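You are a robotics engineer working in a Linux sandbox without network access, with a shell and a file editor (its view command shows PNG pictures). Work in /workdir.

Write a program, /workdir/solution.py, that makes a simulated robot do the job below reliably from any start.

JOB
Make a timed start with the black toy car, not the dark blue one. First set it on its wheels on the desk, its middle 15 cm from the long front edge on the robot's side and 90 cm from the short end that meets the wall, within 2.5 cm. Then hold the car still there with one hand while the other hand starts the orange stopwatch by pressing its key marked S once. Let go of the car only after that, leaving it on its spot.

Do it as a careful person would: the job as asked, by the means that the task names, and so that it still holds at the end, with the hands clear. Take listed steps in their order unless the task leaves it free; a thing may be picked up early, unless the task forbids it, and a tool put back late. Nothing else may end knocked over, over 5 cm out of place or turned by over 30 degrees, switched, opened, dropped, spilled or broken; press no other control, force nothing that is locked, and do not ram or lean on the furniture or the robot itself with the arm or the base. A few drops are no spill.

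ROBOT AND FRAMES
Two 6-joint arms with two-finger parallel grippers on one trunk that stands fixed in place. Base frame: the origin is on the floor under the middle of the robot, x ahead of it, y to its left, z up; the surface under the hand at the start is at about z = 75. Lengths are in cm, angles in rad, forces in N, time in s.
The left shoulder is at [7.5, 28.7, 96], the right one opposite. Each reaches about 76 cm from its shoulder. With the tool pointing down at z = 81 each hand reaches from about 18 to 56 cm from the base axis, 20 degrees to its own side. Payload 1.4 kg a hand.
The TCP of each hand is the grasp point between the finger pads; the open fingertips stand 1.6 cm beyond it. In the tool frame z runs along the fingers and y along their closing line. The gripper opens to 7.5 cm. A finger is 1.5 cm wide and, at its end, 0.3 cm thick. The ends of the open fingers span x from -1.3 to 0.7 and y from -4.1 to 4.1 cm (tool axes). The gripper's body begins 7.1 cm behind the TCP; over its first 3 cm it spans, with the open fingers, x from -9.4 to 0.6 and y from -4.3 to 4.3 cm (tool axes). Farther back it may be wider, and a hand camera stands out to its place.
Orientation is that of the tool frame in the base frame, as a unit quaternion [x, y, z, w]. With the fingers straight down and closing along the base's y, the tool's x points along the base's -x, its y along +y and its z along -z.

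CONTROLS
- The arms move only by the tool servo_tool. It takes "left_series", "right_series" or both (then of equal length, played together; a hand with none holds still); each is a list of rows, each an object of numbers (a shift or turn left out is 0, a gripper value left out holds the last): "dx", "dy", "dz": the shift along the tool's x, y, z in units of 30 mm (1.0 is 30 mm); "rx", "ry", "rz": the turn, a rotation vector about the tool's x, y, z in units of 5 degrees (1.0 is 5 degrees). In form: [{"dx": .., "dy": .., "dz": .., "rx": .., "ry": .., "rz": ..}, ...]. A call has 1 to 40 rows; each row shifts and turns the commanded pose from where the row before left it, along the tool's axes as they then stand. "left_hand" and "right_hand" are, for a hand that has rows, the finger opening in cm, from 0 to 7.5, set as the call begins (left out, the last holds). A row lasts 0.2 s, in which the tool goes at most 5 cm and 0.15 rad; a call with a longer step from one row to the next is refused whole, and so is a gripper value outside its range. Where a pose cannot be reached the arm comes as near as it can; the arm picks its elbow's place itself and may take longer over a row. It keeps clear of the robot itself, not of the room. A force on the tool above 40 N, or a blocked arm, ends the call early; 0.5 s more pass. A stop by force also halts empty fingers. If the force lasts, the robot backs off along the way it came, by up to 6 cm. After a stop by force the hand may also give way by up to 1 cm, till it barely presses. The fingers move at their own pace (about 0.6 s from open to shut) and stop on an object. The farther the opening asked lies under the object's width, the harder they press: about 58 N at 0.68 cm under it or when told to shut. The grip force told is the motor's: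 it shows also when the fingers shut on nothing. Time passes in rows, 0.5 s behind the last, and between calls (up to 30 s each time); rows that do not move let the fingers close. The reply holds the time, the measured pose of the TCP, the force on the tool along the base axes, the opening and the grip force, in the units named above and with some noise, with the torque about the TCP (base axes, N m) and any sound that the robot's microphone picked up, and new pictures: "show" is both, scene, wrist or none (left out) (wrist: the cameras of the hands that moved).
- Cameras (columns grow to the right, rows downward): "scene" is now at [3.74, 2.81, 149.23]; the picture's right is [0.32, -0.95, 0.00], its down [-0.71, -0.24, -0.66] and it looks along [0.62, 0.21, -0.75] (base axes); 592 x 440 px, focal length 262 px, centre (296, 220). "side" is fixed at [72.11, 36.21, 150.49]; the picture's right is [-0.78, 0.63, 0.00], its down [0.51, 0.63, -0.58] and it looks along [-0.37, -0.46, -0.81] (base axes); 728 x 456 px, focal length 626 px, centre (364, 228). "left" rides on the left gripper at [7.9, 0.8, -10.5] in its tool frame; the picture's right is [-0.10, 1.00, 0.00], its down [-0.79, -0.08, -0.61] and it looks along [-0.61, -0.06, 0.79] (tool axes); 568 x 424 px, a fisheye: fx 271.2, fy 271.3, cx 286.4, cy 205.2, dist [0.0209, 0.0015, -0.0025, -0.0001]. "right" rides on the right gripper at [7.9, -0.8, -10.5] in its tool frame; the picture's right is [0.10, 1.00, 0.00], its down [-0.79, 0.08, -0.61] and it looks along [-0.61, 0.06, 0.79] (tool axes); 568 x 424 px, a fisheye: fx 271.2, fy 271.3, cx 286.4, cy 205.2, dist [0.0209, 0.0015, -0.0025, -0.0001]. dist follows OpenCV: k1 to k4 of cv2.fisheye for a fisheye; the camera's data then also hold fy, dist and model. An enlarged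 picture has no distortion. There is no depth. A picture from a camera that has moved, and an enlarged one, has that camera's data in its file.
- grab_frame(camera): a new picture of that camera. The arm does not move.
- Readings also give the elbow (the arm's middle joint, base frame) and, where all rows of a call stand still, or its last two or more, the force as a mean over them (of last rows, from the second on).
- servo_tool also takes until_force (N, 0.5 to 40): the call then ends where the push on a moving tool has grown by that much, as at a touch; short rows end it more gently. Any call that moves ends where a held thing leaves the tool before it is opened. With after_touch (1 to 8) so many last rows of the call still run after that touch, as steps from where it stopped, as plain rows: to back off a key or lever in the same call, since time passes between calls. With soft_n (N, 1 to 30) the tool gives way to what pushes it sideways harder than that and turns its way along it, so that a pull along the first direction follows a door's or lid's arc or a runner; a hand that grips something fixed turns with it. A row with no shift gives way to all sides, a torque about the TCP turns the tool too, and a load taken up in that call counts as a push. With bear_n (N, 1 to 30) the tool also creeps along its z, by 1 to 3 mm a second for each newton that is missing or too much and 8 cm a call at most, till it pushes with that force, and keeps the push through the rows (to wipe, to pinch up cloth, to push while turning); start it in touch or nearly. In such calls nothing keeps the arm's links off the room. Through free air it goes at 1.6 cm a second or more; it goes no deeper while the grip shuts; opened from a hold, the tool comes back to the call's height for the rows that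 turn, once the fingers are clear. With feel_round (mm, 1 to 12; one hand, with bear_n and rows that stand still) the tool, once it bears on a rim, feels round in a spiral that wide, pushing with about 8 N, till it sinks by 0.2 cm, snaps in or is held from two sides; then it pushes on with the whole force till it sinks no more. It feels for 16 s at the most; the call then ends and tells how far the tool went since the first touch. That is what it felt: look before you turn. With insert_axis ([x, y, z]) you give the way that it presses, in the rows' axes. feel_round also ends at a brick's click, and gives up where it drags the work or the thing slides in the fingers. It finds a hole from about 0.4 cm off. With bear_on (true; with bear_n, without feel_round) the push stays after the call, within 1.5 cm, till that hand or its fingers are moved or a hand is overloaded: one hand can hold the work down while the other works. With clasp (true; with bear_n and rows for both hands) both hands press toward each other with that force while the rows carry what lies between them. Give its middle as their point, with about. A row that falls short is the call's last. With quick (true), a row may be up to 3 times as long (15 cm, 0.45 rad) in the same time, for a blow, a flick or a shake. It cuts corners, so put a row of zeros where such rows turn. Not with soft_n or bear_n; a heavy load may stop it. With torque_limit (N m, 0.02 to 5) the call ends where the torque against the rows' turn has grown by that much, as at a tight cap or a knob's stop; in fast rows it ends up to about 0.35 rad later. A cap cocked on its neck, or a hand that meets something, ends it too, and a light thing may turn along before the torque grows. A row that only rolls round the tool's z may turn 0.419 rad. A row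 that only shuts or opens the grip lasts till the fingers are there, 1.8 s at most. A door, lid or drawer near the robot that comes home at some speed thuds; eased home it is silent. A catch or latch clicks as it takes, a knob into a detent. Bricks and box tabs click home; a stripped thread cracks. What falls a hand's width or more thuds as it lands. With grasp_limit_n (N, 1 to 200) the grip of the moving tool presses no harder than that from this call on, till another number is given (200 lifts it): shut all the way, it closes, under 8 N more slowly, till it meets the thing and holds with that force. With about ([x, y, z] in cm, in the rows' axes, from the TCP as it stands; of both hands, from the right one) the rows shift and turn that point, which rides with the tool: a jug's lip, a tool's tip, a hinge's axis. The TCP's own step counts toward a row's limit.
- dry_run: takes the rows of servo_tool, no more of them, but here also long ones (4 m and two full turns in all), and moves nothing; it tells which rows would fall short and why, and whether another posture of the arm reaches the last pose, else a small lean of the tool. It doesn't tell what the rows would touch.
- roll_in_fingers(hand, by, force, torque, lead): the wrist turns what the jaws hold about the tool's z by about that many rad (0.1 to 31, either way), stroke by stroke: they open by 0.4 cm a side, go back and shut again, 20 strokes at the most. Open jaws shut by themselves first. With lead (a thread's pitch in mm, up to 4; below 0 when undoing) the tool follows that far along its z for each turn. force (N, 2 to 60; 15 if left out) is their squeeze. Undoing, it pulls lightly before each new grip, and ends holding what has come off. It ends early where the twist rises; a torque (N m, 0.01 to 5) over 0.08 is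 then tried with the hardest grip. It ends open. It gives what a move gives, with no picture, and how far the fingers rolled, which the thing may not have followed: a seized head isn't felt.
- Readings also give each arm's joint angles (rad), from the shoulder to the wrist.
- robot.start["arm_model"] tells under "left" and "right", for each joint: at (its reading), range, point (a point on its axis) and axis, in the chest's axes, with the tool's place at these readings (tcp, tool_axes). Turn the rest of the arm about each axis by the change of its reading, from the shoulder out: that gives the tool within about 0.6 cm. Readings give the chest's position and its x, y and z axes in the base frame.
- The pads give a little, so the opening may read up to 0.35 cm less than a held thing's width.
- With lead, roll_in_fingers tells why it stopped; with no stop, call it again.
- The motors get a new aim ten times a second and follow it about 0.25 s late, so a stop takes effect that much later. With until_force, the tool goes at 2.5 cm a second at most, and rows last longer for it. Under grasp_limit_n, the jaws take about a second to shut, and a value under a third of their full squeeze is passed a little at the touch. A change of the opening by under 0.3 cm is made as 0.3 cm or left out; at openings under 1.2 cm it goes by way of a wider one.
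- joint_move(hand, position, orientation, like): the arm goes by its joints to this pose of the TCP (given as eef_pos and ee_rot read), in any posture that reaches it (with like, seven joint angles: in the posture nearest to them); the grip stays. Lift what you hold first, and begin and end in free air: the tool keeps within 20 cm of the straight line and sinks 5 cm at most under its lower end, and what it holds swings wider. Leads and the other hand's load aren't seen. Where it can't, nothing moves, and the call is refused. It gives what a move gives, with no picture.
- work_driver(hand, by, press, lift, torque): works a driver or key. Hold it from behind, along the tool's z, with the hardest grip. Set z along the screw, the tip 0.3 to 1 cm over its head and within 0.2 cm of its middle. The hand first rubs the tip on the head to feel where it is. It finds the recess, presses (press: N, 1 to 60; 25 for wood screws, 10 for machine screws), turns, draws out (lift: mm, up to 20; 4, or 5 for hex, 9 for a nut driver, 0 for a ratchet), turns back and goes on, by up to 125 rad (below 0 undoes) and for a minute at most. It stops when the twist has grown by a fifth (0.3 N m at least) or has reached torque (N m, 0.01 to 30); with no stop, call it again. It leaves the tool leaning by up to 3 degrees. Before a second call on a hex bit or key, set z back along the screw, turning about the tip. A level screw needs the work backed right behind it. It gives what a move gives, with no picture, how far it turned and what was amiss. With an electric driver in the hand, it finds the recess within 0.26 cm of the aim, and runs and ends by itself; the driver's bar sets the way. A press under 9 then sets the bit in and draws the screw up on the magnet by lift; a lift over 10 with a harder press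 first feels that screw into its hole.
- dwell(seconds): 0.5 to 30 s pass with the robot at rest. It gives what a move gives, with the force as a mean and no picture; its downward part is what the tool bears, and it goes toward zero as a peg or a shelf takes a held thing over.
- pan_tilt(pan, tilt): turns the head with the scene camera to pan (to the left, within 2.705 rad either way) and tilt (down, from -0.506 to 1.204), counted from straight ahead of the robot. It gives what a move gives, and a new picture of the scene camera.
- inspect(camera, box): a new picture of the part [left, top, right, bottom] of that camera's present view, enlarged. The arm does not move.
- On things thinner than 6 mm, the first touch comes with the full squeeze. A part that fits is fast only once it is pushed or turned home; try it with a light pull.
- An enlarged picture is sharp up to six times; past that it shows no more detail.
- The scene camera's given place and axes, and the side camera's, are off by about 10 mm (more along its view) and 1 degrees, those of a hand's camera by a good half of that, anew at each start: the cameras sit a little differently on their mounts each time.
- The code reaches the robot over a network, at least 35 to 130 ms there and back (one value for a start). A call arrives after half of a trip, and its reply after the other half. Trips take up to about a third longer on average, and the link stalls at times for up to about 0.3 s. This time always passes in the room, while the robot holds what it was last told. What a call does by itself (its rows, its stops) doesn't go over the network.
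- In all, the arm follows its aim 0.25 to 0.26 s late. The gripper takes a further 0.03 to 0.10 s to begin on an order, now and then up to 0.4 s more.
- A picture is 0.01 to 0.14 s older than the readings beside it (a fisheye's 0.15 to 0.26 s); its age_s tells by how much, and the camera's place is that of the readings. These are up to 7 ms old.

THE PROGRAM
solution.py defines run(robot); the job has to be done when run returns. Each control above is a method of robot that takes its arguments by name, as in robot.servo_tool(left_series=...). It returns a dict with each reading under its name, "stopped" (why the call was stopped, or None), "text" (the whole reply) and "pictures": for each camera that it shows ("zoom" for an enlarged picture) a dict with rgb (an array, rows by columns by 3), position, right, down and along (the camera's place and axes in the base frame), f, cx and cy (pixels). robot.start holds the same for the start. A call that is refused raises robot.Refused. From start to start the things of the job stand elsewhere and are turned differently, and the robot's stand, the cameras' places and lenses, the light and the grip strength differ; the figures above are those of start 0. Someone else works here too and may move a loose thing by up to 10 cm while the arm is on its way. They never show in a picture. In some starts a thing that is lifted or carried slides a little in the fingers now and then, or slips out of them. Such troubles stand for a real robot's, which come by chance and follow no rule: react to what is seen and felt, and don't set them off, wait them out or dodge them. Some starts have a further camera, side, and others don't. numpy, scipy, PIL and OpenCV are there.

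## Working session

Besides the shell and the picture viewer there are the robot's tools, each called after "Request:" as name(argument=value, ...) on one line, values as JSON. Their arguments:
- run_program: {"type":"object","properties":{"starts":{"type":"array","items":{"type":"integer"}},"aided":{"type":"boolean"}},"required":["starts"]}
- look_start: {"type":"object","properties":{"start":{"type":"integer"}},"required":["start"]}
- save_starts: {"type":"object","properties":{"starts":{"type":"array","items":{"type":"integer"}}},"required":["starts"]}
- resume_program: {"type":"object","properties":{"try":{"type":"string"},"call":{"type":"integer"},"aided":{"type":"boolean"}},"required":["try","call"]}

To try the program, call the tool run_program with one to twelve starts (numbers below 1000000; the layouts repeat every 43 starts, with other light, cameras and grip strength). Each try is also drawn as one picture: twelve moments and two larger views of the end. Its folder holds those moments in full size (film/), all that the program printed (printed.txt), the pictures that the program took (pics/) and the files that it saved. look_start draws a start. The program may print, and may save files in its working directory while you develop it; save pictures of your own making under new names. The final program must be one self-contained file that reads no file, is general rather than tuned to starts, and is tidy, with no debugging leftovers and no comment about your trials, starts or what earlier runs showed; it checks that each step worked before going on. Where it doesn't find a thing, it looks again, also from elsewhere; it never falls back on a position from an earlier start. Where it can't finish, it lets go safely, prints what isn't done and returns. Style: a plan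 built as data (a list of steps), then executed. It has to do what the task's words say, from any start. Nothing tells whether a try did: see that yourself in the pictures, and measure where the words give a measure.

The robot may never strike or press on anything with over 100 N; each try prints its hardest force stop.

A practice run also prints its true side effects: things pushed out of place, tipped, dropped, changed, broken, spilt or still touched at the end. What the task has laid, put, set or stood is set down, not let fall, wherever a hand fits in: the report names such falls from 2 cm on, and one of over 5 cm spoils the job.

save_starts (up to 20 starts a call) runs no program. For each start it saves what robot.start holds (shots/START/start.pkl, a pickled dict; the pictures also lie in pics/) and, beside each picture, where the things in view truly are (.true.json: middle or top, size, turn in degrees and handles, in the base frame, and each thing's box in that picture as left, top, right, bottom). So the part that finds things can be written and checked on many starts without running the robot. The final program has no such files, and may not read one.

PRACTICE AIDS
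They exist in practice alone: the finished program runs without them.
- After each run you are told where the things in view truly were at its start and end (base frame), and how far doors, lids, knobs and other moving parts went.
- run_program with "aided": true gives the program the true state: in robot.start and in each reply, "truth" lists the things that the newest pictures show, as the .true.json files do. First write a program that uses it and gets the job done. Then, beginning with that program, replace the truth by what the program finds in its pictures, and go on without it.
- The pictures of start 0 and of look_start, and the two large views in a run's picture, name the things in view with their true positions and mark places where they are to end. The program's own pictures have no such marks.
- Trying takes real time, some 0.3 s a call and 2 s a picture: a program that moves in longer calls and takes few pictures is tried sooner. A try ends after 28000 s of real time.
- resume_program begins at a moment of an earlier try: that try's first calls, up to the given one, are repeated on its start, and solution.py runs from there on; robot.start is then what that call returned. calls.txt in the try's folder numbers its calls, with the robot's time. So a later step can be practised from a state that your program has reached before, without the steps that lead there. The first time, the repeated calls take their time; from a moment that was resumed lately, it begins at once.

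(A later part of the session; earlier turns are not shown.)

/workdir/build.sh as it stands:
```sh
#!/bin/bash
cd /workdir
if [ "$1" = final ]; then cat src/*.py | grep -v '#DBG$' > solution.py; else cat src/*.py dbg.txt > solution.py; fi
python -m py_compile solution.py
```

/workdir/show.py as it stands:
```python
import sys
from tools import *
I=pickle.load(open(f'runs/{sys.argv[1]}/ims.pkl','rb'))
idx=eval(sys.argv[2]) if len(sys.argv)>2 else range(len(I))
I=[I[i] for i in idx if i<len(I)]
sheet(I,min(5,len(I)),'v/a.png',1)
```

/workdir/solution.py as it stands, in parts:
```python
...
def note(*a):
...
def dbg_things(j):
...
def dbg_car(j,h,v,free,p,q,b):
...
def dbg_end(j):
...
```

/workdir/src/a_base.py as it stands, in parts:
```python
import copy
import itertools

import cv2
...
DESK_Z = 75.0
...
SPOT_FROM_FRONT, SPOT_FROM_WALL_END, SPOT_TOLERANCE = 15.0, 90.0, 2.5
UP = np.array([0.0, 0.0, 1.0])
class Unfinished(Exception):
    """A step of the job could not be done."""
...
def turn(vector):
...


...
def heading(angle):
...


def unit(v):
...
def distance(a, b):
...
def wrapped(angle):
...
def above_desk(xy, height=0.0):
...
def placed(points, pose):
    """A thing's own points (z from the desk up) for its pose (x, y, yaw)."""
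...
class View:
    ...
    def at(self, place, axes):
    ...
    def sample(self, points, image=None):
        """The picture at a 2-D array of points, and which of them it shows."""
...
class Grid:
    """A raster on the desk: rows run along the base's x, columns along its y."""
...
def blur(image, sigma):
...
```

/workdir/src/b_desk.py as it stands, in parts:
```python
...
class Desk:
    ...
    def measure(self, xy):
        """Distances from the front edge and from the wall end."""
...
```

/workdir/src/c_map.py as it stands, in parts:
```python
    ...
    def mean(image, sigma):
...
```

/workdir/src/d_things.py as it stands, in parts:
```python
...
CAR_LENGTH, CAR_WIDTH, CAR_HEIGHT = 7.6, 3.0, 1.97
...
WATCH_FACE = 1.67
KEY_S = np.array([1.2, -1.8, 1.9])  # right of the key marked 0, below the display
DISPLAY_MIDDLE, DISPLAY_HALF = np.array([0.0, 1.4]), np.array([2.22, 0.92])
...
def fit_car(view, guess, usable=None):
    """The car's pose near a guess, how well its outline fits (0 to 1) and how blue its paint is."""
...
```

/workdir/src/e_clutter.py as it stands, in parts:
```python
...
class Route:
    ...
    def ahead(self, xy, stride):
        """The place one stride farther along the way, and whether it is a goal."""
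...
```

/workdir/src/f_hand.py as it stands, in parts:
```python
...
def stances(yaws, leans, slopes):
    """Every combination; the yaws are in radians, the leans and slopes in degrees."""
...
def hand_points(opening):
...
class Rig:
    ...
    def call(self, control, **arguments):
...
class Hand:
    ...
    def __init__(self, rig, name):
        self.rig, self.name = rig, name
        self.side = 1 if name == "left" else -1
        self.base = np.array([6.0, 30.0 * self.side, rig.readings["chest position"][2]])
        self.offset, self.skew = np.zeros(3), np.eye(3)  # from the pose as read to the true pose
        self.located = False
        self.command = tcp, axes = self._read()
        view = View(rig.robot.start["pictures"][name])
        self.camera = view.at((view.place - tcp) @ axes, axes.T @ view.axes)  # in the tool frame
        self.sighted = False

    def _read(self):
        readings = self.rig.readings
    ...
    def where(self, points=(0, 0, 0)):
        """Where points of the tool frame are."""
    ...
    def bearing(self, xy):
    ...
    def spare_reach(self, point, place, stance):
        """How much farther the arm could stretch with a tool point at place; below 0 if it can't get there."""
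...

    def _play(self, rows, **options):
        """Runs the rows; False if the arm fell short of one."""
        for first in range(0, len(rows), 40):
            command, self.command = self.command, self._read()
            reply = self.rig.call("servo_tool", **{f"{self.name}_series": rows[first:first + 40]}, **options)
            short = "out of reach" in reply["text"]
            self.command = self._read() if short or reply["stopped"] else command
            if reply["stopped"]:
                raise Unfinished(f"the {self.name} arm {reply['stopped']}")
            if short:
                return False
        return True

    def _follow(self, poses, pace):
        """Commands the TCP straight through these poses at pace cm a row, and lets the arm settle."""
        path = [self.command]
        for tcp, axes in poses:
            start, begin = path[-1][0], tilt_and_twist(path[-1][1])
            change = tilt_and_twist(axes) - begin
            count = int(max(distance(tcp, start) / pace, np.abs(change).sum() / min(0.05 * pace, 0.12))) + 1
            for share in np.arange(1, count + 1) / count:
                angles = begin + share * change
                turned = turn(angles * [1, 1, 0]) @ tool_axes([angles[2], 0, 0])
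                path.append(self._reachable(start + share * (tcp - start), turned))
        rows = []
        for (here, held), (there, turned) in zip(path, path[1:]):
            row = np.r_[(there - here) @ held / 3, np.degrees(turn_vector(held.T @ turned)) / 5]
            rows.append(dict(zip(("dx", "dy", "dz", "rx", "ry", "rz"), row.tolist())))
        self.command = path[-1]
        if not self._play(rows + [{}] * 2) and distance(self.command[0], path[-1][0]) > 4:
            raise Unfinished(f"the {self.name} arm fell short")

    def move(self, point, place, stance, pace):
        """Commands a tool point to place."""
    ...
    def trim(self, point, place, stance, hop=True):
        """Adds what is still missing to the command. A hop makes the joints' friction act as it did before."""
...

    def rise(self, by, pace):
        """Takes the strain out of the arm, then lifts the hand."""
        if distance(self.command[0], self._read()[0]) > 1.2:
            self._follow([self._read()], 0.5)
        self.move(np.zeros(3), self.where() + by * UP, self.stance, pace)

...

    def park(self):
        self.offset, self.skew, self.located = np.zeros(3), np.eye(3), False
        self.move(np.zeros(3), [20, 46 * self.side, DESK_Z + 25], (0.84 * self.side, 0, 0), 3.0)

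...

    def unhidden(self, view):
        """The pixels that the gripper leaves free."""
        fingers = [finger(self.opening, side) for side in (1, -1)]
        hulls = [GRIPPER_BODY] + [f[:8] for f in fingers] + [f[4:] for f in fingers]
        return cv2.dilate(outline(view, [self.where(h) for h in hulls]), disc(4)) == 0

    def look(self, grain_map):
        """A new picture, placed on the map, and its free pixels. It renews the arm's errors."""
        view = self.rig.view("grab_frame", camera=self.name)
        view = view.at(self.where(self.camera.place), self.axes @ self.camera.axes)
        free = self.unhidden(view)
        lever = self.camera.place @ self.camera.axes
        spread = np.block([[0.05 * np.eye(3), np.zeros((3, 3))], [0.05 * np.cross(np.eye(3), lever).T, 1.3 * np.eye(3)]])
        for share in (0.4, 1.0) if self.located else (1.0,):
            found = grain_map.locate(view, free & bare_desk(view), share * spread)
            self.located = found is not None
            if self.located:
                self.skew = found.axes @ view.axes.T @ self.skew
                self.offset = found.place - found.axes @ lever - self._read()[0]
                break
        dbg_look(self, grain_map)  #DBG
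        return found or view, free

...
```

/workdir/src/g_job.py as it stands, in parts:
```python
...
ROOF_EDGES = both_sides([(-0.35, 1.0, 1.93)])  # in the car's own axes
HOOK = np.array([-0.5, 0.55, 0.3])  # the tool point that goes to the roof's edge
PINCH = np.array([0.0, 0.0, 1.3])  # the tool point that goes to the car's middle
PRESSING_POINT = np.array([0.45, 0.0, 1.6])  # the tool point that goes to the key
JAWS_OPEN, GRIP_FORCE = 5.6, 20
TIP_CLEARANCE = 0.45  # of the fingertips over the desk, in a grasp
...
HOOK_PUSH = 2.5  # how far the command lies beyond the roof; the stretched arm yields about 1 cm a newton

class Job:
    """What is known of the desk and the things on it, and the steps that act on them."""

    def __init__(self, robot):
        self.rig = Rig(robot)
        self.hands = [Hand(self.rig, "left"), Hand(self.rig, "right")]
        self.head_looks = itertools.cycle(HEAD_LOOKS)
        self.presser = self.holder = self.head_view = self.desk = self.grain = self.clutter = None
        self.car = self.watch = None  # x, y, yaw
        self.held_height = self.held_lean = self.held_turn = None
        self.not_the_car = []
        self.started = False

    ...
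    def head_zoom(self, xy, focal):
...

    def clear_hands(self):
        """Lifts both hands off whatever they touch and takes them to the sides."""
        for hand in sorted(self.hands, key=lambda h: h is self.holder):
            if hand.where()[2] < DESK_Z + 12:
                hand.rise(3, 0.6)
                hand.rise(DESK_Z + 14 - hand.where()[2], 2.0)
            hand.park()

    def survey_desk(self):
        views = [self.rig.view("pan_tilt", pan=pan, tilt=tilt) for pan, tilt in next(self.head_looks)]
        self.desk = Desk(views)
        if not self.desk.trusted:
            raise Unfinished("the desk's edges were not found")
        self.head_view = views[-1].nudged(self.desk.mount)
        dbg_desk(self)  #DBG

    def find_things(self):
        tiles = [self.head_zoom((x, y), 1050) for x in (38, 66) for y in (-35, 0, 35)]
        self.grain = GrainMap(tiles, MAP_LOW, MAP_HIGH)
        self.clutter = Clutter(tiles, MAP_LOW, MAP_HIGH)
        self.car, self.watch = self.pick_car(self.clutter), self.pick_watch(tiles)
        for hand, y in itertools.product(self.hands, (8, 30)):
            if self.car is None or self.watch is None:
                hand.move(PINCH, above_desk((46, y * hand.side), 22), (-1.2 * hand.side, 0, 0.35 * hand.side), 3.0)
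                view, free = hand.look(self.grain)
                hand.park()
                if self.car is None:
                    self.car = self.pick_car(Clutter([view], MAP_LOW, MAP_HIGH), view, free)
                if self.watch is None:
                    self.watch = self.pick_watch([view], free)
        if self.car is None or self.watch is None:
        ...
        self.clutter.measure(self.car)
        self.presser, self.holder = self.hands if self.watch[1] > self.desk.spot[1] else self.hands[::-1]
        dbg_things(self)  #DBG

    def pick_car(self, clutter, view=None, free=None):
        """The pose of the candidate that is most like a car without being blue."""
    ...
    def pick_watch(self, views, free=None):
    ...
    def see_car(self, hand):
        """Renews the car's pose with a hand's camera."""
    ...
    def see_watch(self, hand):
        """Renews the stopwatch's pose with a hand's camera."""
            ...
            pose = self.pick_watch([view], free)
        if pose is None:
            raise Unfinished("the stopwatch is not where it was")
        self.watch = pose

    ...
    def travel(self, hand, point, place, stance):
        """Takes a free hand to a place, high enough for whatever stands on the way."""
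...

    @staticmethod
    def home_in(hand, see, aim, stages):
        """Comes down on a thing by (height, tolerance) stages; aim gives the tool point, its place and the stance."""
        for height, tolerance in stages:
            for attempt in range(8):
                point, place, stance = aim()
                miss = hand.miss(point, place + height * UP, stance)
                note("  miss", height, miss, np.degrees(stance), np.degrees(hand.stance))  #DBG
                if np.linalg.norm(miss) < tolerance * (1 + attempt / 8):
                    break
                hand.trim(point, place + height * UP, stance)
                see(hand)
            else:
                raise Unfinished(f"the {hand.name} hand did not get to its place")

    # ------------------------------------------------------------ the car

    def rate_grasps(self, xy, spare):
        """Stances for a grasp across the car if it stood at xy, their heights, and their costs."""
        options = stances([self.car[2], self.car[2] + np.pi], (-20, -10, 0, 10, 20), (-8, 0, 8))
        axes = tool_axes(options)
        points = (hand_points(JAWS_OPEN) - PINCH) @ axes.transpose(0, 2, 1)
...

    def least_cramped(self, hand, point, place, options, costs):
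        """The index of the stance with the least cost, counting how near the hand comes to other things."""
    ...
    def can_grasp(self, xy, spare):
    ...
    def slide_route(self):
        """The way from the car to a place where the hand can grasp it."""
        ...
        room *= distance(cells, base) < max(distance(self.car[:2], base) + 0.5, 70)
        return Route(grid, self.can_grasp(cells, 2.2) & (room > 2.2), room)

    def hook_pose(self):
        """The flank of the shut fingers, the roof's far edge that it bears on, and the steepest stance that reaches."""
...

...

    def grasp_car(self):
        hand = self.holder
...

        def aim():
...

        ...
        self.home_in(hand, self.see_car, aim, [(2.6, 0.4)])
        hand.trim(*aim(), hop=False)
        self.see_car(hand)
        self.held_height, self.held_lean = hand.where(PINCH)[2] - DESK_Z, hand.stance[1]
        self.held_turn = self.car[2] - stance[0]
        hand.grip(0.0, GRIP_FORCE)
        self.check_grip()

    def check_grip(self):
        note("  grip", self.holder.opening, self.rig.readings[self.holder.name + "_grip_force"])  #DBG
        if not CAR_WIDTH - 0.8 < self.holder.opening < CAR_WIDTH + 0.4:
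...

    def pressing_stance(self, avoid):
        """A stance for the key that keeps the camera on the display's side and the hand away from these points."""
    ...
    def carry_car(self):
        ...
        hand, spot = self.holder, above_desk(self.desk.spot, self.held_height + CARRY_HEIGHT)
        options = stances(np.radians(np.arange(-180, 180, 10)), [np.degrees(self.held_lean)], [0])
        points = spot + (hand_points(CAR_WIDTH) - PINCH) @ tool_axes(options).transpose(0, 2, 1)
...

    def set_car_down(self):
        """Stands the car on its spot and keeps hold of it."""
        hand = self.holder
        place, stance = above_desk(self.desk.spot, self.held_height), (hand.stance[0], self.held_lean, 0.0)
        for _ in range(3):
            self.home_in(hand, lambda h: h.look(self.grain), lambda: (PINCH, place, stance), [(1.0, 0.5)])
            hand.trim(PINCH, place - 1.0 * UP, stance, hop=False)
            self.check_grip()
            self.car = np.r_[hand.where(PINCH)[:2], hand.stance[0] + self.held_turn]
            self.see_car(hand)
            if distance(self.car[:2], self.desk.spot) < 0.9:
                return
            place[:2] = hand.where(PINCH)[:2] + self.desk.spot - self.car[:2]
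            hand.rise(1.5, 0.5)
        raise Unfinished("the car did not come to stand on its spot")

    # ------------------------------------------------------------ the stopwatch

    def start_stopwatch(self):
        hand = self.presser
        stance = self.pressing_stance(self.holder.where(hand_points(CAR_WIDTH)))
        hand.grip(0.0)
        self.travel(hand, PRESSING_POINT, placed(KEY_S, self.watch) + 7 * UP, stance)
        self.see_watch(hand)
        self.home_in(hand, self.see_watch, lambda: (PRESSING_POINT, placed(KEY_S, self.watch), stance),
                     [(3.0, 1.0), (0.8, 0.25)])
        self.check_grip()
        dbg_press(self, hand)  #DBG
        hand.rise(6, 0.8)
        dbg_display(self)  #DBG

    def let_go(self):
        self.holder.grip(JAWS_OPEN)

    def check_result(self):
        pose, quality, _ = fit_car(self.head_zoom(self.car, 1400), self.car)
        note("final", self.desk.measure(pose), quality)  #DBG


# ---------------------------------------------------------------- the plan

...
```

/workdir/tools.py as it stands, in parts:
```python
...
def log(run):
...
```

```bash
cd /workdir && python show.py 010_start20 '[1,2,3,4,6,10,14,17,18,19,22,24,26,29,30]'; grep -B1 -E 'car#(2|3|19) ' runs/010_start20/out.txt | cut -c1-170; python - <<'E'
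from tools import *
L=log('010_start20'); last={}
for c,r in L:
    for t in r.get('truth',[]):
        if t['name'] in('blue toy car','portable drive'):
            k=(t['centre'],t['yaw'])
            if last.get(t['name'])!=k: print(t['name'],k,r['text'][:30].replace('\n',' '))
            last[t['name']]=k
print([ {k:v for k,v in r.items() if 'hear' in k} for c,r in L if 'heard' in r['text']])
E
```

```text
 look r fit 4.0/0 pinch [ 79.57 -10.12  77.57] cmd [-0.16 -0.32 -1.28] [-0.4  0.7 -0.1] F [-8.2, -1.2, 4.4]
   car#2 [ 76.47 -11.86] 335 q0.92 b0.11 err [-0.41 -0.99] z 76.2 -62.0 0
--
 look r fit 4.9/0 pinch [ 78.03 -13.03  77.24] cmd [-1.07 -0.61 -2.19] [-0.7  4.6 -0.4] F [3.3, 2.3, -0.2]
   car#3 [ 76.43 -13.13] 310 q0.93 b0.10 err [ 0.21 -0.56] z 76.1 -59.0 0
--
 look r fit 9.1/0 pinch [ 45.7  -10.83  75.9 ] cmd [-0.3  -0.04 -1.37] [ 0.2  0.9 -0.2] F [0.3, -0.2, 5.1]
   car#19 [ 45.81 -10.87] 337 q0.99 b0.05 err [ 0.34 -0.56] z 76.2 -21.0 7
portable drive ([61.2, -13.7, 76.1], 79.0) clock: 3.8 left_eef_pos: [19.8
blue toy car ([63.1, -3.7, 76.2], -101.0) clock: 3.8 left_eef_pos: [19.8
portable drive ([60.4, -14.8, 76.1], 79.0) clock: 65.5 left_eef_pos: [20.
blue toy car ([62.8, -4.9, 76.2], -101.0) clock: 65.5 left_eef_pos: [20.
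[{'heard': 'click'}]
```

View /workdir/v/a.png

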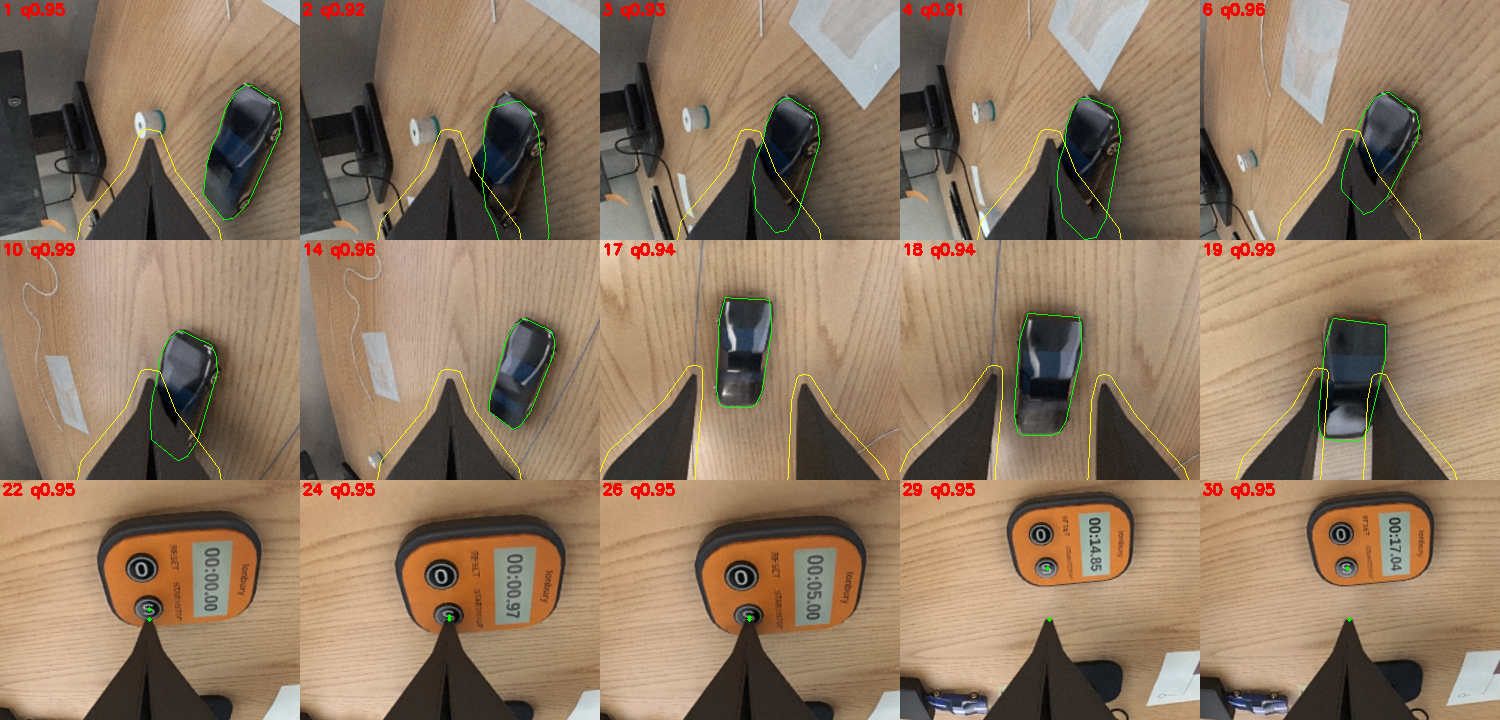

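```bash
cd /workdir && python - <<'E'
s=open('src/f_hand.py').read()
a=s.index('    def _play(');b=s.index('    def _follow(')
s=s[:a]+'''    def _play(self, rows, end, **options):
        """Runs rows that take the command to end. After a stop or a shortfall it lies where the arm is."""
        for first in range(0, len(rows), 40):
            reply = self.rig.call("servo_tool", **{f"{self.name}_series": rows[first:first + 40]}, **options)
            self.heard += str(reply.get("heard", ""))
            if reply["stopped"] or "out of reach" in reply["text"]:
                self.command = self._read()
                if reply["stopped"] or distance(self.command[0], end[0]) > 4:
                    raise Unfinished(f"the {self.name} arm {reply['stopped'] or 'fell short'}")
                return
        self.command = end

'''+s[b:]
s=s.replace('''        self.command = path[-1]
        if not self._play(rows + [{}] * 2) and distance(self.command[0], path[-1][0]) > 4:
            raise Unfinished(f"the {self.name} arm fell short")
''','''        self._play(rows + [{}] * 2, path[-1])
''')
a=s.index('    def rise(');b=s.index('    def park(')
s=s[:a]+'''    def push_down(self, by):
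        self._follow([(self.command[0] - by * UP, self.command[1])], 0.4)

    def ease(self):
        """Takes the strain out of the arm."""
        self._follow([self._read()], 0.4)

    def rise(self, by, pace):
        """Takes the strain out of the arm and lifts the hand, in one motion."""
        tcp, axes = self._read()
        self._follow([(tcp, axes), (tcp + by * UP, axes)], pace)

    def grip(self, opening, force=200):
        self._play([{}] * 5, self.command, grasp_limit_n=force, **{f"{self.name}_hand": opening})

'''+s[b:]
s=s.replace("        self.sighted = False\n","        self.sighted = False\n        self.heard = \"\"\n")
s=s.replace('''    def unhidden(''','''    def _mounted(self, view):
        return view.at(self.where(self.camera.place), self.axes @ self.camera.axes)

    def zoom(self, point, focal):
        return self._mounted(self.rig.zoom(self.name, self._mounted(self.camera), point, focal))

    def unhidden(''')
s=s.replace('''        view = self.rig.view("grab_frame", camera=self.name)
        view = view.at(self.where(self.camera.place), self.axes @ self.camera.axes)
''','''        view = self._mounted(self.rig.view("grab_frame", camera=self.name))
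''')
open('src/f_hand.py','w').write(s)

s=open('src/d_things.py').read()
s+='''

def digits_change(earlier, later, pose):
    """Whether the stopwatch's display differs between two pictures from the same place."""
    points = placed(Grid(DISPLAY_MIDDLE - 0.9 * DISPLAY_HALF, DISPLAY_MIDDLE + 0.9 * DISPLAY_HALF, 0.04)
                    .points(WATCH_FACE - DESK_Z), pose)
    a, b = (blur(view.sample(points)[0].mean(-1), 1.2) for view in (earlier, later))
    a, b = a - blur(a, 10), b - blur(b, 10)
    change = np.abs(a - b)
    note("digits", change.max(), np.median(change), a.std())  #DBG
    return change.max() > max(12 * np.median(change), 1.2 * a.std(), 6)
'''
open('src/d_things.py','w').write(s)

s=open('src/g_job.py').read()
a=s.index('    def hook_pose');b=s.index('    def grasp_car')
s=s[:a]+'''    def far_roof_edge(self):
        edges = placed(ROOF_EDGES, self.car)
        return edges[distance(edges, self.holder.base).argmax()]

    def hook_stance(self, flank, place, yaw):
        """The steepest stance near this yaw that gets the fingers' flank to a place and clears other things."""
        hand = self.holder
        options = stances(hand.bearing(place) - hand.side * np.arange(1.5, 2.15, 0.05), [0], hand.side * np.arange(40, 71))
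        costs = (4 * np.maximum(1.0 - hand.spare_reach(flank, place, options), 0) + 3 * np.abs(options[:, 2])
                 + np.abs(wrapped(2 * (options[:, 0] - yaw))))
        return options[self.least_cramped(hand, flank, place, options, costs)]

    def draw_car_near(self):
        """If the car stands too far off or too cramped for a grasp, slides it with the fingers laid over its roof."""
        hand, yaw = self.holder, self.car[2]
        if self.can_grasp(self.car[:2], 1.0):
            return
        flank = HOOK * [1, -hand.side, 1]
        hand.grip(0.0)
        self.travel(hand, flank, self.far_roof_edge() + 6 * UP, self.hook_stance(flank, self.far_roof_edge(), yaw))
        self.see_car(hand)
        yaw = self.car[2]
        stance = self.hook_stance(flank, self.far_roof_edge(), yaw)
        self.home_in(hand, self.see_car, lambda: (flank, self.far_roof_edge(), stance), [(2.8, 0.5)])
        edge_to_middle = (above_desk(self.car[:2]) - self.far_roof_edge()) @ turn(yaw * UP)
        hand.trim(flank, self.far_roof_edge(), stance, hop=False)
        for _ in range(20):
            stride = self.slide_route().ahead(self.car, 3.0)[0] - self.car[:2]
            place = hand.where(flank) + np.r_[stride, 0]
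            lead = np.r_[0.7 * unit(stride) - 0.9 * heading(hand.bearing(place)), -HOOK_PUSH]
            hand.move(flank, place + lead, self.hook_stance(flank, place, yaw), 0.5)
            view, free = hand.look(self.grain)
            self.car[2] += wrapped(2 * (hand.stance[0] - self.car[2])) / 2
            self.car[:2] = (hand.where(flank) + turn(self.car[2] * UP) @ edge_to_middle)[:2]
            seen, quality, _ = fit_car(view, self.car, free)
            dbg_car(self, hand, view, free, seen, quality, 0)  #DBG
            note("  stride", stride, seen - self.car, np.degrees(hand.stance))  #DBG
            if quality < 0.5 or distance(seen[:2], self.car[:2]) > 2.0 or self.can_grasp(self.car[:2], 2.0):
                break
        hand.rise(5, 0.6)
        self.see_car(hand)

'''+s[b:]
s=s.replace("self.can_grasp(cells, 2.2) & (room > 2.2)","self.can_grasp(cells, 2.8) & (room > 2.2)")
s=s.replace('''        hand.trim(*aim(), hop=False)
        self.see_car(hand)
        self.held_height, self.held_lean = hand.where(PINCH)[2] - DESK_Z, hand.stance[1]
        self.held_turn = self.car[2] - stance[0]
''','''        if hand.spare_reach(*aim()) < -0.3 or not self.can_grasp(self.car[:2], 0.0):
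            raise Unfinished("the car stands too far off for a grasp")
        hand.trim(*aim(), hop=False)
        self.see_car(hand)
        miss = hand.miss(*aim())
        note("  grasp miss", miss, height)  #DBG
        if abs(miss[2]) > 0.4 or np.linalg.norm(miss) > 0.9:
            raise Unfinished("the fingers did not come down beside the car")
        self.hold = Hold(hand.where(PINCH)[2] - DESK_Z, self.car[2] - stance[0], hand.stance[1:])
''')
s=s.replace("        self.held_height = self.held_lean = self.held_turn = None\n","        self.hold = None\n")
s=s.replace('''

class Job:''','''

# How the car sits in the hand: the pinch's height over the wheels, the car's yaw from the hand's, the hand's tilt.
Hold = namedtuple("Hold", "height turn tilt")


class Job:''')
s=s.replace("self.held_height","self.hold.height").replace("[np.degrees(self.held_lean)], [0])","*np.degrees(self.hold.tilt)[:, None])")
a=s.index('    def set_car_down')
s=s[:a]+'''    def set_car_down(self):
        """Stands the car on its spot and keeps hold of it. A light grip lets it settle on all four wheels."""
        hand = self.holder
        place, stance = above_desk(self.desk.spot, self.hold.height), np.r_[hand.stance[0], self.hold.tilt]
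        for _ in range(4):
            self.home_in(hand, lambda h: h.look(self.grain), lambda: (PINCH, place, stance), [(1.2, 0.5)])
            hand.push_down(hand.where(PINCH)[2] - place[2] + 0.8)
            self.check_grip()
            self.car = np.r_[hand.where(PINCH)[:2], hand.stance[0] + self.hold.turn]
            self.see_car(hand)
            if distance(self.car[:2], self.desk.spot) < 0.7:
                break
            place[:2] += self.desk.spot - self.car[:2]
            hand.rise(2.0, 0.5)
        else:
            raise Unfinished("the car did not come to stand on its spot")
        hand.grip(0.0, 2)
        hand.push_down(1.0)
        self.see_car(hand)  #DBG
        hand.ease()
        hand.grip(0.0, HOLD_FORCE)
        self.check_car_held_on_spot()

    def check_car_held_on_spot(self):
        self.check_grip()
        self.see_car(self.holder)
        if (distance(self.car[:2], self.desk.spot) > SPOT_TOLERANCE - 1
                or self.holder.where(PINCH)[2] > DESK_Z + self.hold.height + 0.6):
            raise Unfinished("the car is not standing on its spot")

    # ------------------------------------------------------------ the stopwatch

    def stopwatch_runs(self, picture):
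        earlier = picture()
        self.rig.call("dwell", seconds=1.3)
        return digits_change(earlier, picture(), self.watch)

    def aim_at_key(self):
        """Brings the free hand's shut fingertips to just over the key marked S."""
        hand = self.presser
        if self.started:
            return
        self.withdraw(hand)
        found = self.pick_watch([self.head_zoom(self.watch, 1050)])
        self.watch = self.watch if found is None else found
        stance = self.pressing_stance(self.holder.where(hand_points(CAR_WIDTH)))
        hand.grip(0.0)
        self.travel(hand, PRESSING_POINT, placed(KEY_S, self.watch) + 7 * UP, stance)
        self.see_watch(hand)
        self.home_in(hand, self.see_watch, lambda: (PRESSING_POINT, placed(KEY_S, self.watch), stance),
                     [(3.0, 1.0), (1.0, 0.25)])

    def press_key(self):
        """One press: the fingers only go deeper until the key clicks or the display runs, and then lift."""
        hand = self.presser
        if self.started:
            return
        self.check_car_held_on_spot()
        hand.heard = ""
        for extra in (1.0, 0.7, 0.7, 1.0, 1.0, 1.2):
            self.see_watch(hand)
            miss = hand.where(PRESSING_POINT) - placed(KEY_S, self.watch)
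            if np.linalg.norm(miss[:2]) > 0.7:
                break
            hand.push_down(max(miss[2], 0) + extra)
            self.started = "click" in hand.heard or self.stopwatch_runs(lambda: hand.zoom(above_desk(self.watch[:2], 2), 800))
            note("PRESS", extra, hand.heard, _G["T"].get("stopwatch start-stop key", {}).get("now"))  #DBG
            if self.started:
                break
        hand.rise(6, 1.0)
        self.see_watch(hand), self.stopwatch_runs(lambda: hand.zoom(above_desk(self.watch[:2], 2), 800))  #DBG
        if not self.started:
            raise Unfinished("the stopwatch did not start")

    def check_result(self):
        pose, quality, _ = fit_car(self.head_zoom(self.car, 1400), self.car)
        note("final", self.desk.measure(pose), quality)  #DBG
        if quality < 0.5 or distance(pose[:2], self.desk.spot) > SPOT_TOLERANCE:
            raise Unfinished("the car is not on its spot")

    def check_stopwatch(self):
        if not self.stopwatch_runs(lambda: self.head_zoom(self.watch, 1500)):
            raise Unfinished("the display is not seen to run")


# ---------------------------------------------------------------- the plan

Step = namedtuple("Step", "aim act retry_from")
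PLAN = [
    Step("clear the view of the desk", Job.clear_hands, 0),
    Step("measure the desk", Job.survey_desk, 1),
    Step("find the black car and the stopwatch", Job.find_things, 0),
    Step("sight the fingertips", Job.sight_fingertips, 0),
    Step("bring the car within grasp", Job.draw_car_near, 0),
    Step("grasp the car", Job.grasp_car, 0),
    Step("carry the car to its spot", Job.carry_car, 0),
    Step("set the car on its wheels and hold it", Job.set_car_down, 0),
    Step("aim the other hand at the key S", Job.aim_at_key, 8),
    Step("start the stopwatch", Job.press_key, 8),
    Step("let go of the car and clear the hands", Job.clear_hands, 10),
    Step("see that the car is on its spot", Job.check_result, 0),
    Step("see that the stopwatch runs", Job.check_stopwatch, 12),
]
TRIES_PER_STEP = 5


def run(robot):
    job, setbacks, index = Job(robot), Counter(), 0
    while index < len(PLAN):
        step = PLAN[index]
        note("==", step.act.__name__, job.rig.readings["clock"])  #DBG
        try:
            step.act(job)
            index += 1
        except Unfinished as trouble:
            print(f"Could not {step.aim}: {trouble}.")
            note("FAILED", trouble)  #DBG
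            setbacks[index] += 1
            if setbacks[index] == TRIES_PER_STEP:
                with contextlib.suppress(Unfinished):
                    job.clear_hands()
                print("Not done:", "; ".join(left.aim for left in PLAN[index:]))
                dbg_end(job)  #DBG
                return
            index = step.retry_from
    print("The car stands on its spot and the stopwatch runs.")
    dbg_end(job)  #DBG
'''
a=s.index('    def clear_hands');b=s.index('    def survey_desk')
s=s[:a]+'''    @staticmethod
    def withdraw(hand):
        if hand.where()[2] < DESK_Z + 6:
            hand.rise(4, 0.6)
        if hand.where()[2] < DESK_Z + 12:
            hand.rise(DESK_Z + 15 - hand.where()[2], 2.0)
        hand.park()

    def clear_hands(self):
        """Takes both hands to the sides; a held car is first lowered to the desk and let go."""
        for hand in sorted(self.hands, key=lambda h: h is self.holder):
            if hand is self.holder and self.hold and hand.opening > 1.0:
                drop = hand.where(PINCH)[2] - DESK_Z - self.hold.height
                if drop > 0.6:
                    hand.push_down(drop + 0.3)
                hand.grip(JAWS_OPEN)
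            if hand is self.holder:
                self.hold = None
            self.withdraw(hand)

'''+s[b:]
s=s.replace("JAWS_OPEN, GRIP_FORCE = 5.6, 20","JAWS_OPEN, GRIP_FORCE, HOLD_FORCE = 5.6, 20, 10")
s=s.replace('''        if pose is None:
            raise Unfinished("the stopwatch is not where it was")''','''        if pose is None or distance(pose[:2], self.watch[:2]) > 3.5:
            self.watch = self.watch if pose is None else pose
            raise Unfinished("the stopwatch is not where it was")''')
s=s.replace("        dbg_things(self)  #DBG\n","        dbg_things(self)  #DBG\n        self.stopwatch_runs(lambda: self.head_zoom(self.watch, 1500))  #DBG\n")
open('src/g_job.py','w').write(s)
s=open('src/a_base.py').read().replace("import copy\nimport itertools\n","import contextlib\nimport copy\nimport itertools\nfrom collections import Counter, namedtuple\n")
open('src/a_base.py','w').write(s)
s=open('src/g_job.py').read()
s=s.replace('''self.rig.readings[self.holder.name + "_grip_force"])  #DBG''','''self.rig.readings[self.holder.name + "_grip_force"], *map(_G["T"].get("black toy car", {}).get, ("centre", "tilt")))  #DBG''')
open('src/g_job.py','w').write(s)
E
./build.sh
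```

```text
(no output)
```

Request:
run_program(starts=[30,7,14], aided=true)

```text
start 30: the program ran to its end; ended at 12 s after 12 calls; force stops 0; side effects: none; picture: runs/011_start30/film.png
truly, at the start (base frame, cm): black toy car middle [74.3, -7.9, 76.2], turned -62.0 degrees; oak desk middle [62.9, -8.5, 37.5], turned 0.0 degrees; stopwatch start-stop key middle [41.2, 13.2, 76.8], slid to -0.0 (shut 0.0, open 0.2); stopwatch reset key middle [38.8, 13.2, 76.8], slid to -0.0 (shut 0.0, open 0.2); stopwatch middle [40.0, 15.0, 75.8], turned 0.0 degrees; microphone mute key middle [56.8, 15.5, 92.5], slid to -0.0 (shut 0.0, open 0.2); soft measuring tape middle [35.5, -44.2, 75.7], its own corners [[32.2, -43.9, 75.1], [35.4, -73.0, 75.0], [36.9, -73.2, 75.0], [32.2, -43.9, 76.7]], 57% lying open; microphone head middle [56.8, 15.5, 87.0], turned to -0.0 degrees (shut 0.0, open 35.0); desk microphone middle [56.8, 15.5, 80.0], turned 0.0 degrees; pen middle [32.5, -64.0, 75.5], turned 82.0 degrees; thread middle [47.6, -54.8, 74.8]; blue toy car middle [58.1, 1.3, 76.2], turned -101.0 degrees; portable drive middle [56.2, -8.7, 76.1], turned 79.0 degrees; top right desk drawer middle [47.3, 15.5, 61.4], slid to 0.0 (shut 0.0, open 40.0); kit leaflet middle [58.6, 31.0, 75.1], its own corners [[53.0, 23.9, 75.0], [63.5, 23.3, 75.1], [64.2, 38.1, 75.0], [53.7, 38.7, 75.0]], 100% lying open; white bottle cap middle [67.5, 10.0, 76.0], turned 0.0 degrees
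truly, at the end (base frame, cm): black toy car middle [74.3, -7.9, 76.2], turned -62.0 degrees; oak desk middle [62.9, -8.5, 37.5], turned 0.0 degrees; stopwatch start-stop key middle [41.2, 13.2, 76.8], slid to -0.0 (shut 0.0, open 0.2); soft measuring tape middle [35.5, -44.2, 75.7], its own corners [[32.2, -43.9, 75.1], [35.4, -73.0, 75.0], [36.9, -73.2, 75.0], [32.2, -43.9, 76.7]], 57% lying open; pen middle [32.5, -64.0, 75.5], turned 82.0 degrees; thread middle [47.6, -54.8, 74.8]; clay tub lid middle [64.3, -45.0, 81.4], turned 0.0 degrees; stopwatch middle [40.0, 15.0, 75.8], turned 0.0 degrees; stopwatch reset key middle [38.8, 13.2, 76.8], slid to -0.0 (shut 0.0, open 0.2); clay tub middle [64.3, -45.0, 78.3], turned 0.0 degrees
truly, parts that move: stopwatch start-stop key slides from 0 (shut) to 2 (open) mm: -0 at the start, -0 to -0 on the way, -0 at the end; stopwatch reset key slides from 0 (shut) to 2 (open) mm: -0 at the start, -0 to -0 on the way, -0 at the end; microphone mute key slides from 0 (shut) to 2 (open) mm: -0 at the start, -0 to -0 on the way, -0 at the end; microphone head turns from 0 (shut) to 35 (open) degrees: -0 at the start, -0 to -0 on the way, -0 at the end; top right desk drawer slides from 0 (shut) to 400 (open) mm: 0 at the start, 0 to 0 on the way, 0 at the end
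Could not clear the view of the desk: servo_tool was refused: row 1 steps farther than a row can; nothing moved.
Could not clear the view of the desk: servo_tool was refused: row 1 steps farther than a row can; nothing moved.
Could not clear the view of the desk: servo_tool was refused: row 1 steps farther than a row can; nothing moved.
Could not clear the view of the desk: servo_tool was refused: row 1 steps farther than a row can; nothing moved.
Could not clear the view of the desk: servo_tool was refused: row 1 steps farther than a row can; nothing moved.
Not done: clear the view of the desk; measure the desk; find the black car and the stopwatch; sight the fingertips; bring the car within grasp; grasp the car; carry the car to its spot; set the car on its wheels and hold it; aim the other hand at the key S; start the stopwatch; let go of the car and clear the hands; see that the car is on its spot; see that the stopwatch runs

start 7: the program ran to its end; ended at 409 s after 213 calls; force stops 0; side effects: none; picture: runs/011_start7/film.png
truly, at the start (base frame, cm): black toy car middle [65.7, -27.3, 76.2], turned -62.0 degrees; oak desk middle [62.9, -13.5, 37.5], turned 0.0 degrees; stopwatch start-stop key middle [41.2, 8.2, 76.8], slid to -0.0 (shut 0.0, open 0.2); stopwatch reset key middle [38.8, 8.2, 76.8], slid to -0.0 (shut 0.0, open 0.2); stopwatch middle [40.0, 10.0, 75.8], turned 0.0 degrees; microphone mute key middle [56.8, 10.5, 92.5], slid to -0.0 (shut 0.0, open 0.2); microphone head middle [56.8, 10.5, 87.0], turned to -0.0 degrees (shut 0.0, open 35.0); soft measuring tape middle [35.5, -49.2, 75.7], its own corners [[32.2, -48.9, 75.1], [35.4, -78.0, 75.0], [36.9, -78.2, 75.0], [32.2, -48.9, 76.7]], 57% lying open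; portable drive middle [56.2, -13.7, 76.1], turned 79.0 degrees; desk microphone middle [56.8, 10.5, 80.0], turned 0.0 degrees; blue toy car middle [58.1, -3.7, 76.2], turned -101.0 degrees; top right desk drawer middle [47.3, 10.5, 61.4], slid to 0.0 (shut 0.0, open 40.0); kit leaflet middle [58.6, 26.0, 75.1], its own corners [[53.0, 18.9, 75.0], [63.5, 18.3, 75.1], [64.2, 33.1, 75.0], [53.7, 33.7, 75.0]], 100% lying open; clay tub lid middle [64.3, -50.0, 81.4], turned 0.0 degrees; thread middle [47.6, -59.8, 74.8]
truly, at the end (base frame, cm): black toy car middle [64.8, -27.5, 76.2], turned -62.0 degrees; oak desk middle [62.9, -13.5, 37.5], turned 0.0 degrees; stopwatch start-stop key middle [41.2, 8.2, 76.8], slid to -0.0 (shut 0.0, open 0.2); soft measuring tape middle [35.5, -49.2, 75.7], its own corners [[32.2, -48.9, 75.1], [35.4, -78.0, 75.0], [36.9, -78.2, 75.0], [32.2, -48.9, 76.7]], 57% lying open; pen middle [32.5, -69.0, 75.5], turned 82.0 degrees; thread middle [47.6, -59.8, 74.8]
truly, parts that move: stopwatch start-stop key slides from 0 (shut) to 2 (open) mm: -0 at the start, -0 to -0 on the way, -0 at the end; stopwatch reset key slides from 0 (shut) to 2 (open) mm: -0 at the start, -0 to -0 on the way, -0 at the end; microphone mute key slides from 0 (shut) to 2 (open) mm: -0 at the start, -0 to -0 on the way, -0 at the end; microphone head turns from 0 (shut) to 35 (open) degrees: -0 at the start, -0 to -0 on the way, -0 at the end; top right desk drawer slides from 0 (shut) to 400 (open) mm: 0 at the start, 0 to 0 on the way, 0 at the end; phone home key slides from 0 (shut) to 2 (open) mm: -0 at the start, -0 to -0 on the way, -0 at the end; top left desk drawer slides from 0 (shut) to 400 (open) mm: 0 at the start, 0 to 0 on the way,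 0 at the end; black car front right wheel turns from 0 (shut) to 360 (open) degrees: 0 at the start, -37 to 0 on the way, -27.5 at the end
Could not grasp the car: the car stands too far off for a grasp.
Could not grasp the car: the car stands too far off for a grasp.
Could not grasp the car: the car stands too far off for a grasp.
Could not grasp the car: the fingers did not come down beside the car.
Could not grasp the car: the right hand did not get to its place.
Not done: grasp the car; carry the car to its spot; set the car on its wheels and hold it; aim the other hand at the key S; start the stopwatch; let go of the car and clear the hands; see that the car is on its spot; see that the stopwatch runs

start 14: the program ran to its end; ended at 13 s after 12 calls; force stops 0; side effects: none; picture: runs/011_start14/film.png
truly, at the start (base frame, cm): black toy car middle [72.2, -23.5, 76.2], turned -62.0 degrees; oak desk middle [67.9, -13.5, 37.5], turned 0.0 degrees; stopwatch start-stop key middle [46.2, 8.2, 76.8], slid to -0.0 (shut 0.0, open 0.2); stopwatch reset key middle [43.8, 8.2, 76.8], slid to -0.0 (shut 0.0, open 0.2); stopwatch middle [45.0, 10.0, 75.8], turned 0.0 degrees; microphone mute key middle [61.8, 10.5, 92.5], slid to -0.0 (shut 0.0, open 0.2); microphone head middle [61.8, 10.5, 87.0], turned to -0.0 degrees (shut 0.0, open 35.0); desk microphone middle [61.8, 10.5, 80.0], turned 0.0 degrees; top right desk drawer middle [52.3, 10.5, 61.4], slid to 0.0 (shut 0.0, open 40.0); blue toy car middle [63.1, -3.7, 76.2], turned -101.0 degrees; kit leaflet middle [63.6, 26.0, 75.1], its own corners [[58.0, 18.9, 75.0], [68.5, 18.3, 75.1], [69.2, 33.1, 75.0], [58.7, 33.7, 75.0]], 100% lying open; portable drive middle [61.2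, -13.7, 76.1], turned 79.0 degrees; soft measuring tape middle [40.5, -49.2, 75.7], its own corners [[37.2, -48.9, 75.1], [40.4, -78.0, 75.0], [41.9, -78.2, 75.0], [37.2, -48.9, 76.7]], 57% lying open; white bottle cap middle [72.5, 5.0, 76.0], turned 0.0 degrees
truly, at the end (base frame, cm): black toy car middle [72.2, -23.5, 76.2], turned -62.0 degrees; oak desk middle [67.9, -13.5, 37.5], turned 0.0 degrees; stopwatch start-stop key middle [46.2, 8.2, 76.8], slid to -0.0 (shut 0.0, open 0.2); stopwatch reset key middle [43.8, 8.2, 76.8], slid to -0.0 (shut 0.0, open 0.2); stopwatch middle [45.0, 10.0, 75.8], turned 0.0 degrees; portable drive middle [61.2, -13.7, 76.1], turned 79.0 degrees; soft measuring tape middle [40.5, -49.2, 75.7], its own corners [[37.2, -48.9, 75.1], [40.4, -78.0, 75.0], [41.9, -78.2, 75.0], [37.2, -48.9, 76.7]], 57% lying open; microphone mute key middle [61.8, 10.5, 92.5], slid to -0.0 (shut 0.0, open 0.2)
truly, parts that move: stopwatch start-stop key slides from 0 (shut) to 2 (open) mm: -0 at the start, -0 to -0 on the way, -0 at the end; stopwatch reset key slides from 0 (shut) to 2 (open) mm: -0 at the start, -0 to -0 on the way, -0 at the end; microphone mute key slides from 0 (shut) to 2 (open) mm: -0 at the start, -0 to -0 on the way, -0 at the end; microphone head turns from 0 (shut) to 35 (open) degrees: -0 at the start, -0 to -0 on the way, -0 at the end; top right desk drawer slides from 0 (shut) to 400 (open) mm: 0 at the start, 0 to 0 on the way, 0 at the end
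Could not clear the view of the desk: servo_tool was refused: row 1 steps farther than a row can; nothing moved.
Could not clear the view of the desk: servo_tool was refused: row 1 steps farther than a row can; nothing moved.
Could not clear the view of the desk: servo_tool was refused: row 1 steps farther than a row can; nothing moved.
Could not clear the view of the desk: servo_tool was refused: row 1 steps farther than a row can; nothing moved.
Could not clear the view of the desk: servo_tool was refused: row 1 steps farther than a row can; nothing moved.
Not done: clear the view of the desk; measure the desk; find the black car and the stopwatch; sight the fingertips; bring the car within grasp; grasp the car; carry the car to its spot; set the car on its wheels and hold it; aim the other hand at the key S; start the stopwatch; let go of the car and clear the hands; see that the car is on its spot; see that the stopwatch runs
```

```bash
cd /workdir && for r in runs/011_*; do echo $r; grep -E 'FAILED|text|grasp miss|digits|PRESS|final|END|candidate' $r/out.txt | sed 's/  */ /g' | cut -c1-170 | head -30; done
```

```text
runs/011_start14
FAILED servo_tool was refused: row 1 steps farther than a row can; nothing moved
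FAILED servo_tool was refused: row 1 steps farther than a row can; nothing moved
FAILED servo_tool was refused: row 1 steps farther than a row can; nothing moved
FAILED servo_tool was refused: row 1 steps farther than a row can; nothing moved
FAILED servo_tool was refused: row 1 steps farther than a row can; nothing moved
END 12.6 6
runs/011_start30
FAILED servo_tool was refused: row 1 steps farther than a row can; nothing moved
FAILED servo_tool was refused: row 1 steps farther than a row can; nothing moved
FAILED servo_tool was refused: row 1 steps farther than a row can; nothing moved
FAILED servo_tool was refused: row 1 steps farther than a row can; nothing moved
FAILED servo_tool was refused: row 1 steps farther than a row can; nothing moved
END 11.7 6
runs/011_start7
candidate [ 66.58 -26.94 2.04] s0.82 q0.99 b0.05
digits 1.5784302 0.27181244 21.261984
FAILED the car stands too far off for a grasp
candidate [ 65.19 -27.03 2.04] s0.83 q0.99 b0.05
digits 1.6214294 0.3111496 21.081856
FAILED the car stands too far off for a grasp
candidate [ 65.74 -27.15 2.04] s0.84 q0.99 b0.05
digits 1.5210724 0.31871796 21.004192
FAILED the car stands too far off for a grasp
candidate [ 65. -27.3 2.05] s0.83 q0.99 b0.05
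digits 1.5731506 0.30113983 21.042788
 grasp miss [-0.61 -0.03 -1.57] 1.4315541934565728
FAILED the fingers did not come down beside the car
candidate [ 65.72 -27. 2.04] s0.83 q1.00 b0.05
digits 1.3388367 0.28263855 20.912144
FAILED the right hand did not get to its place
END 408.5 213
```

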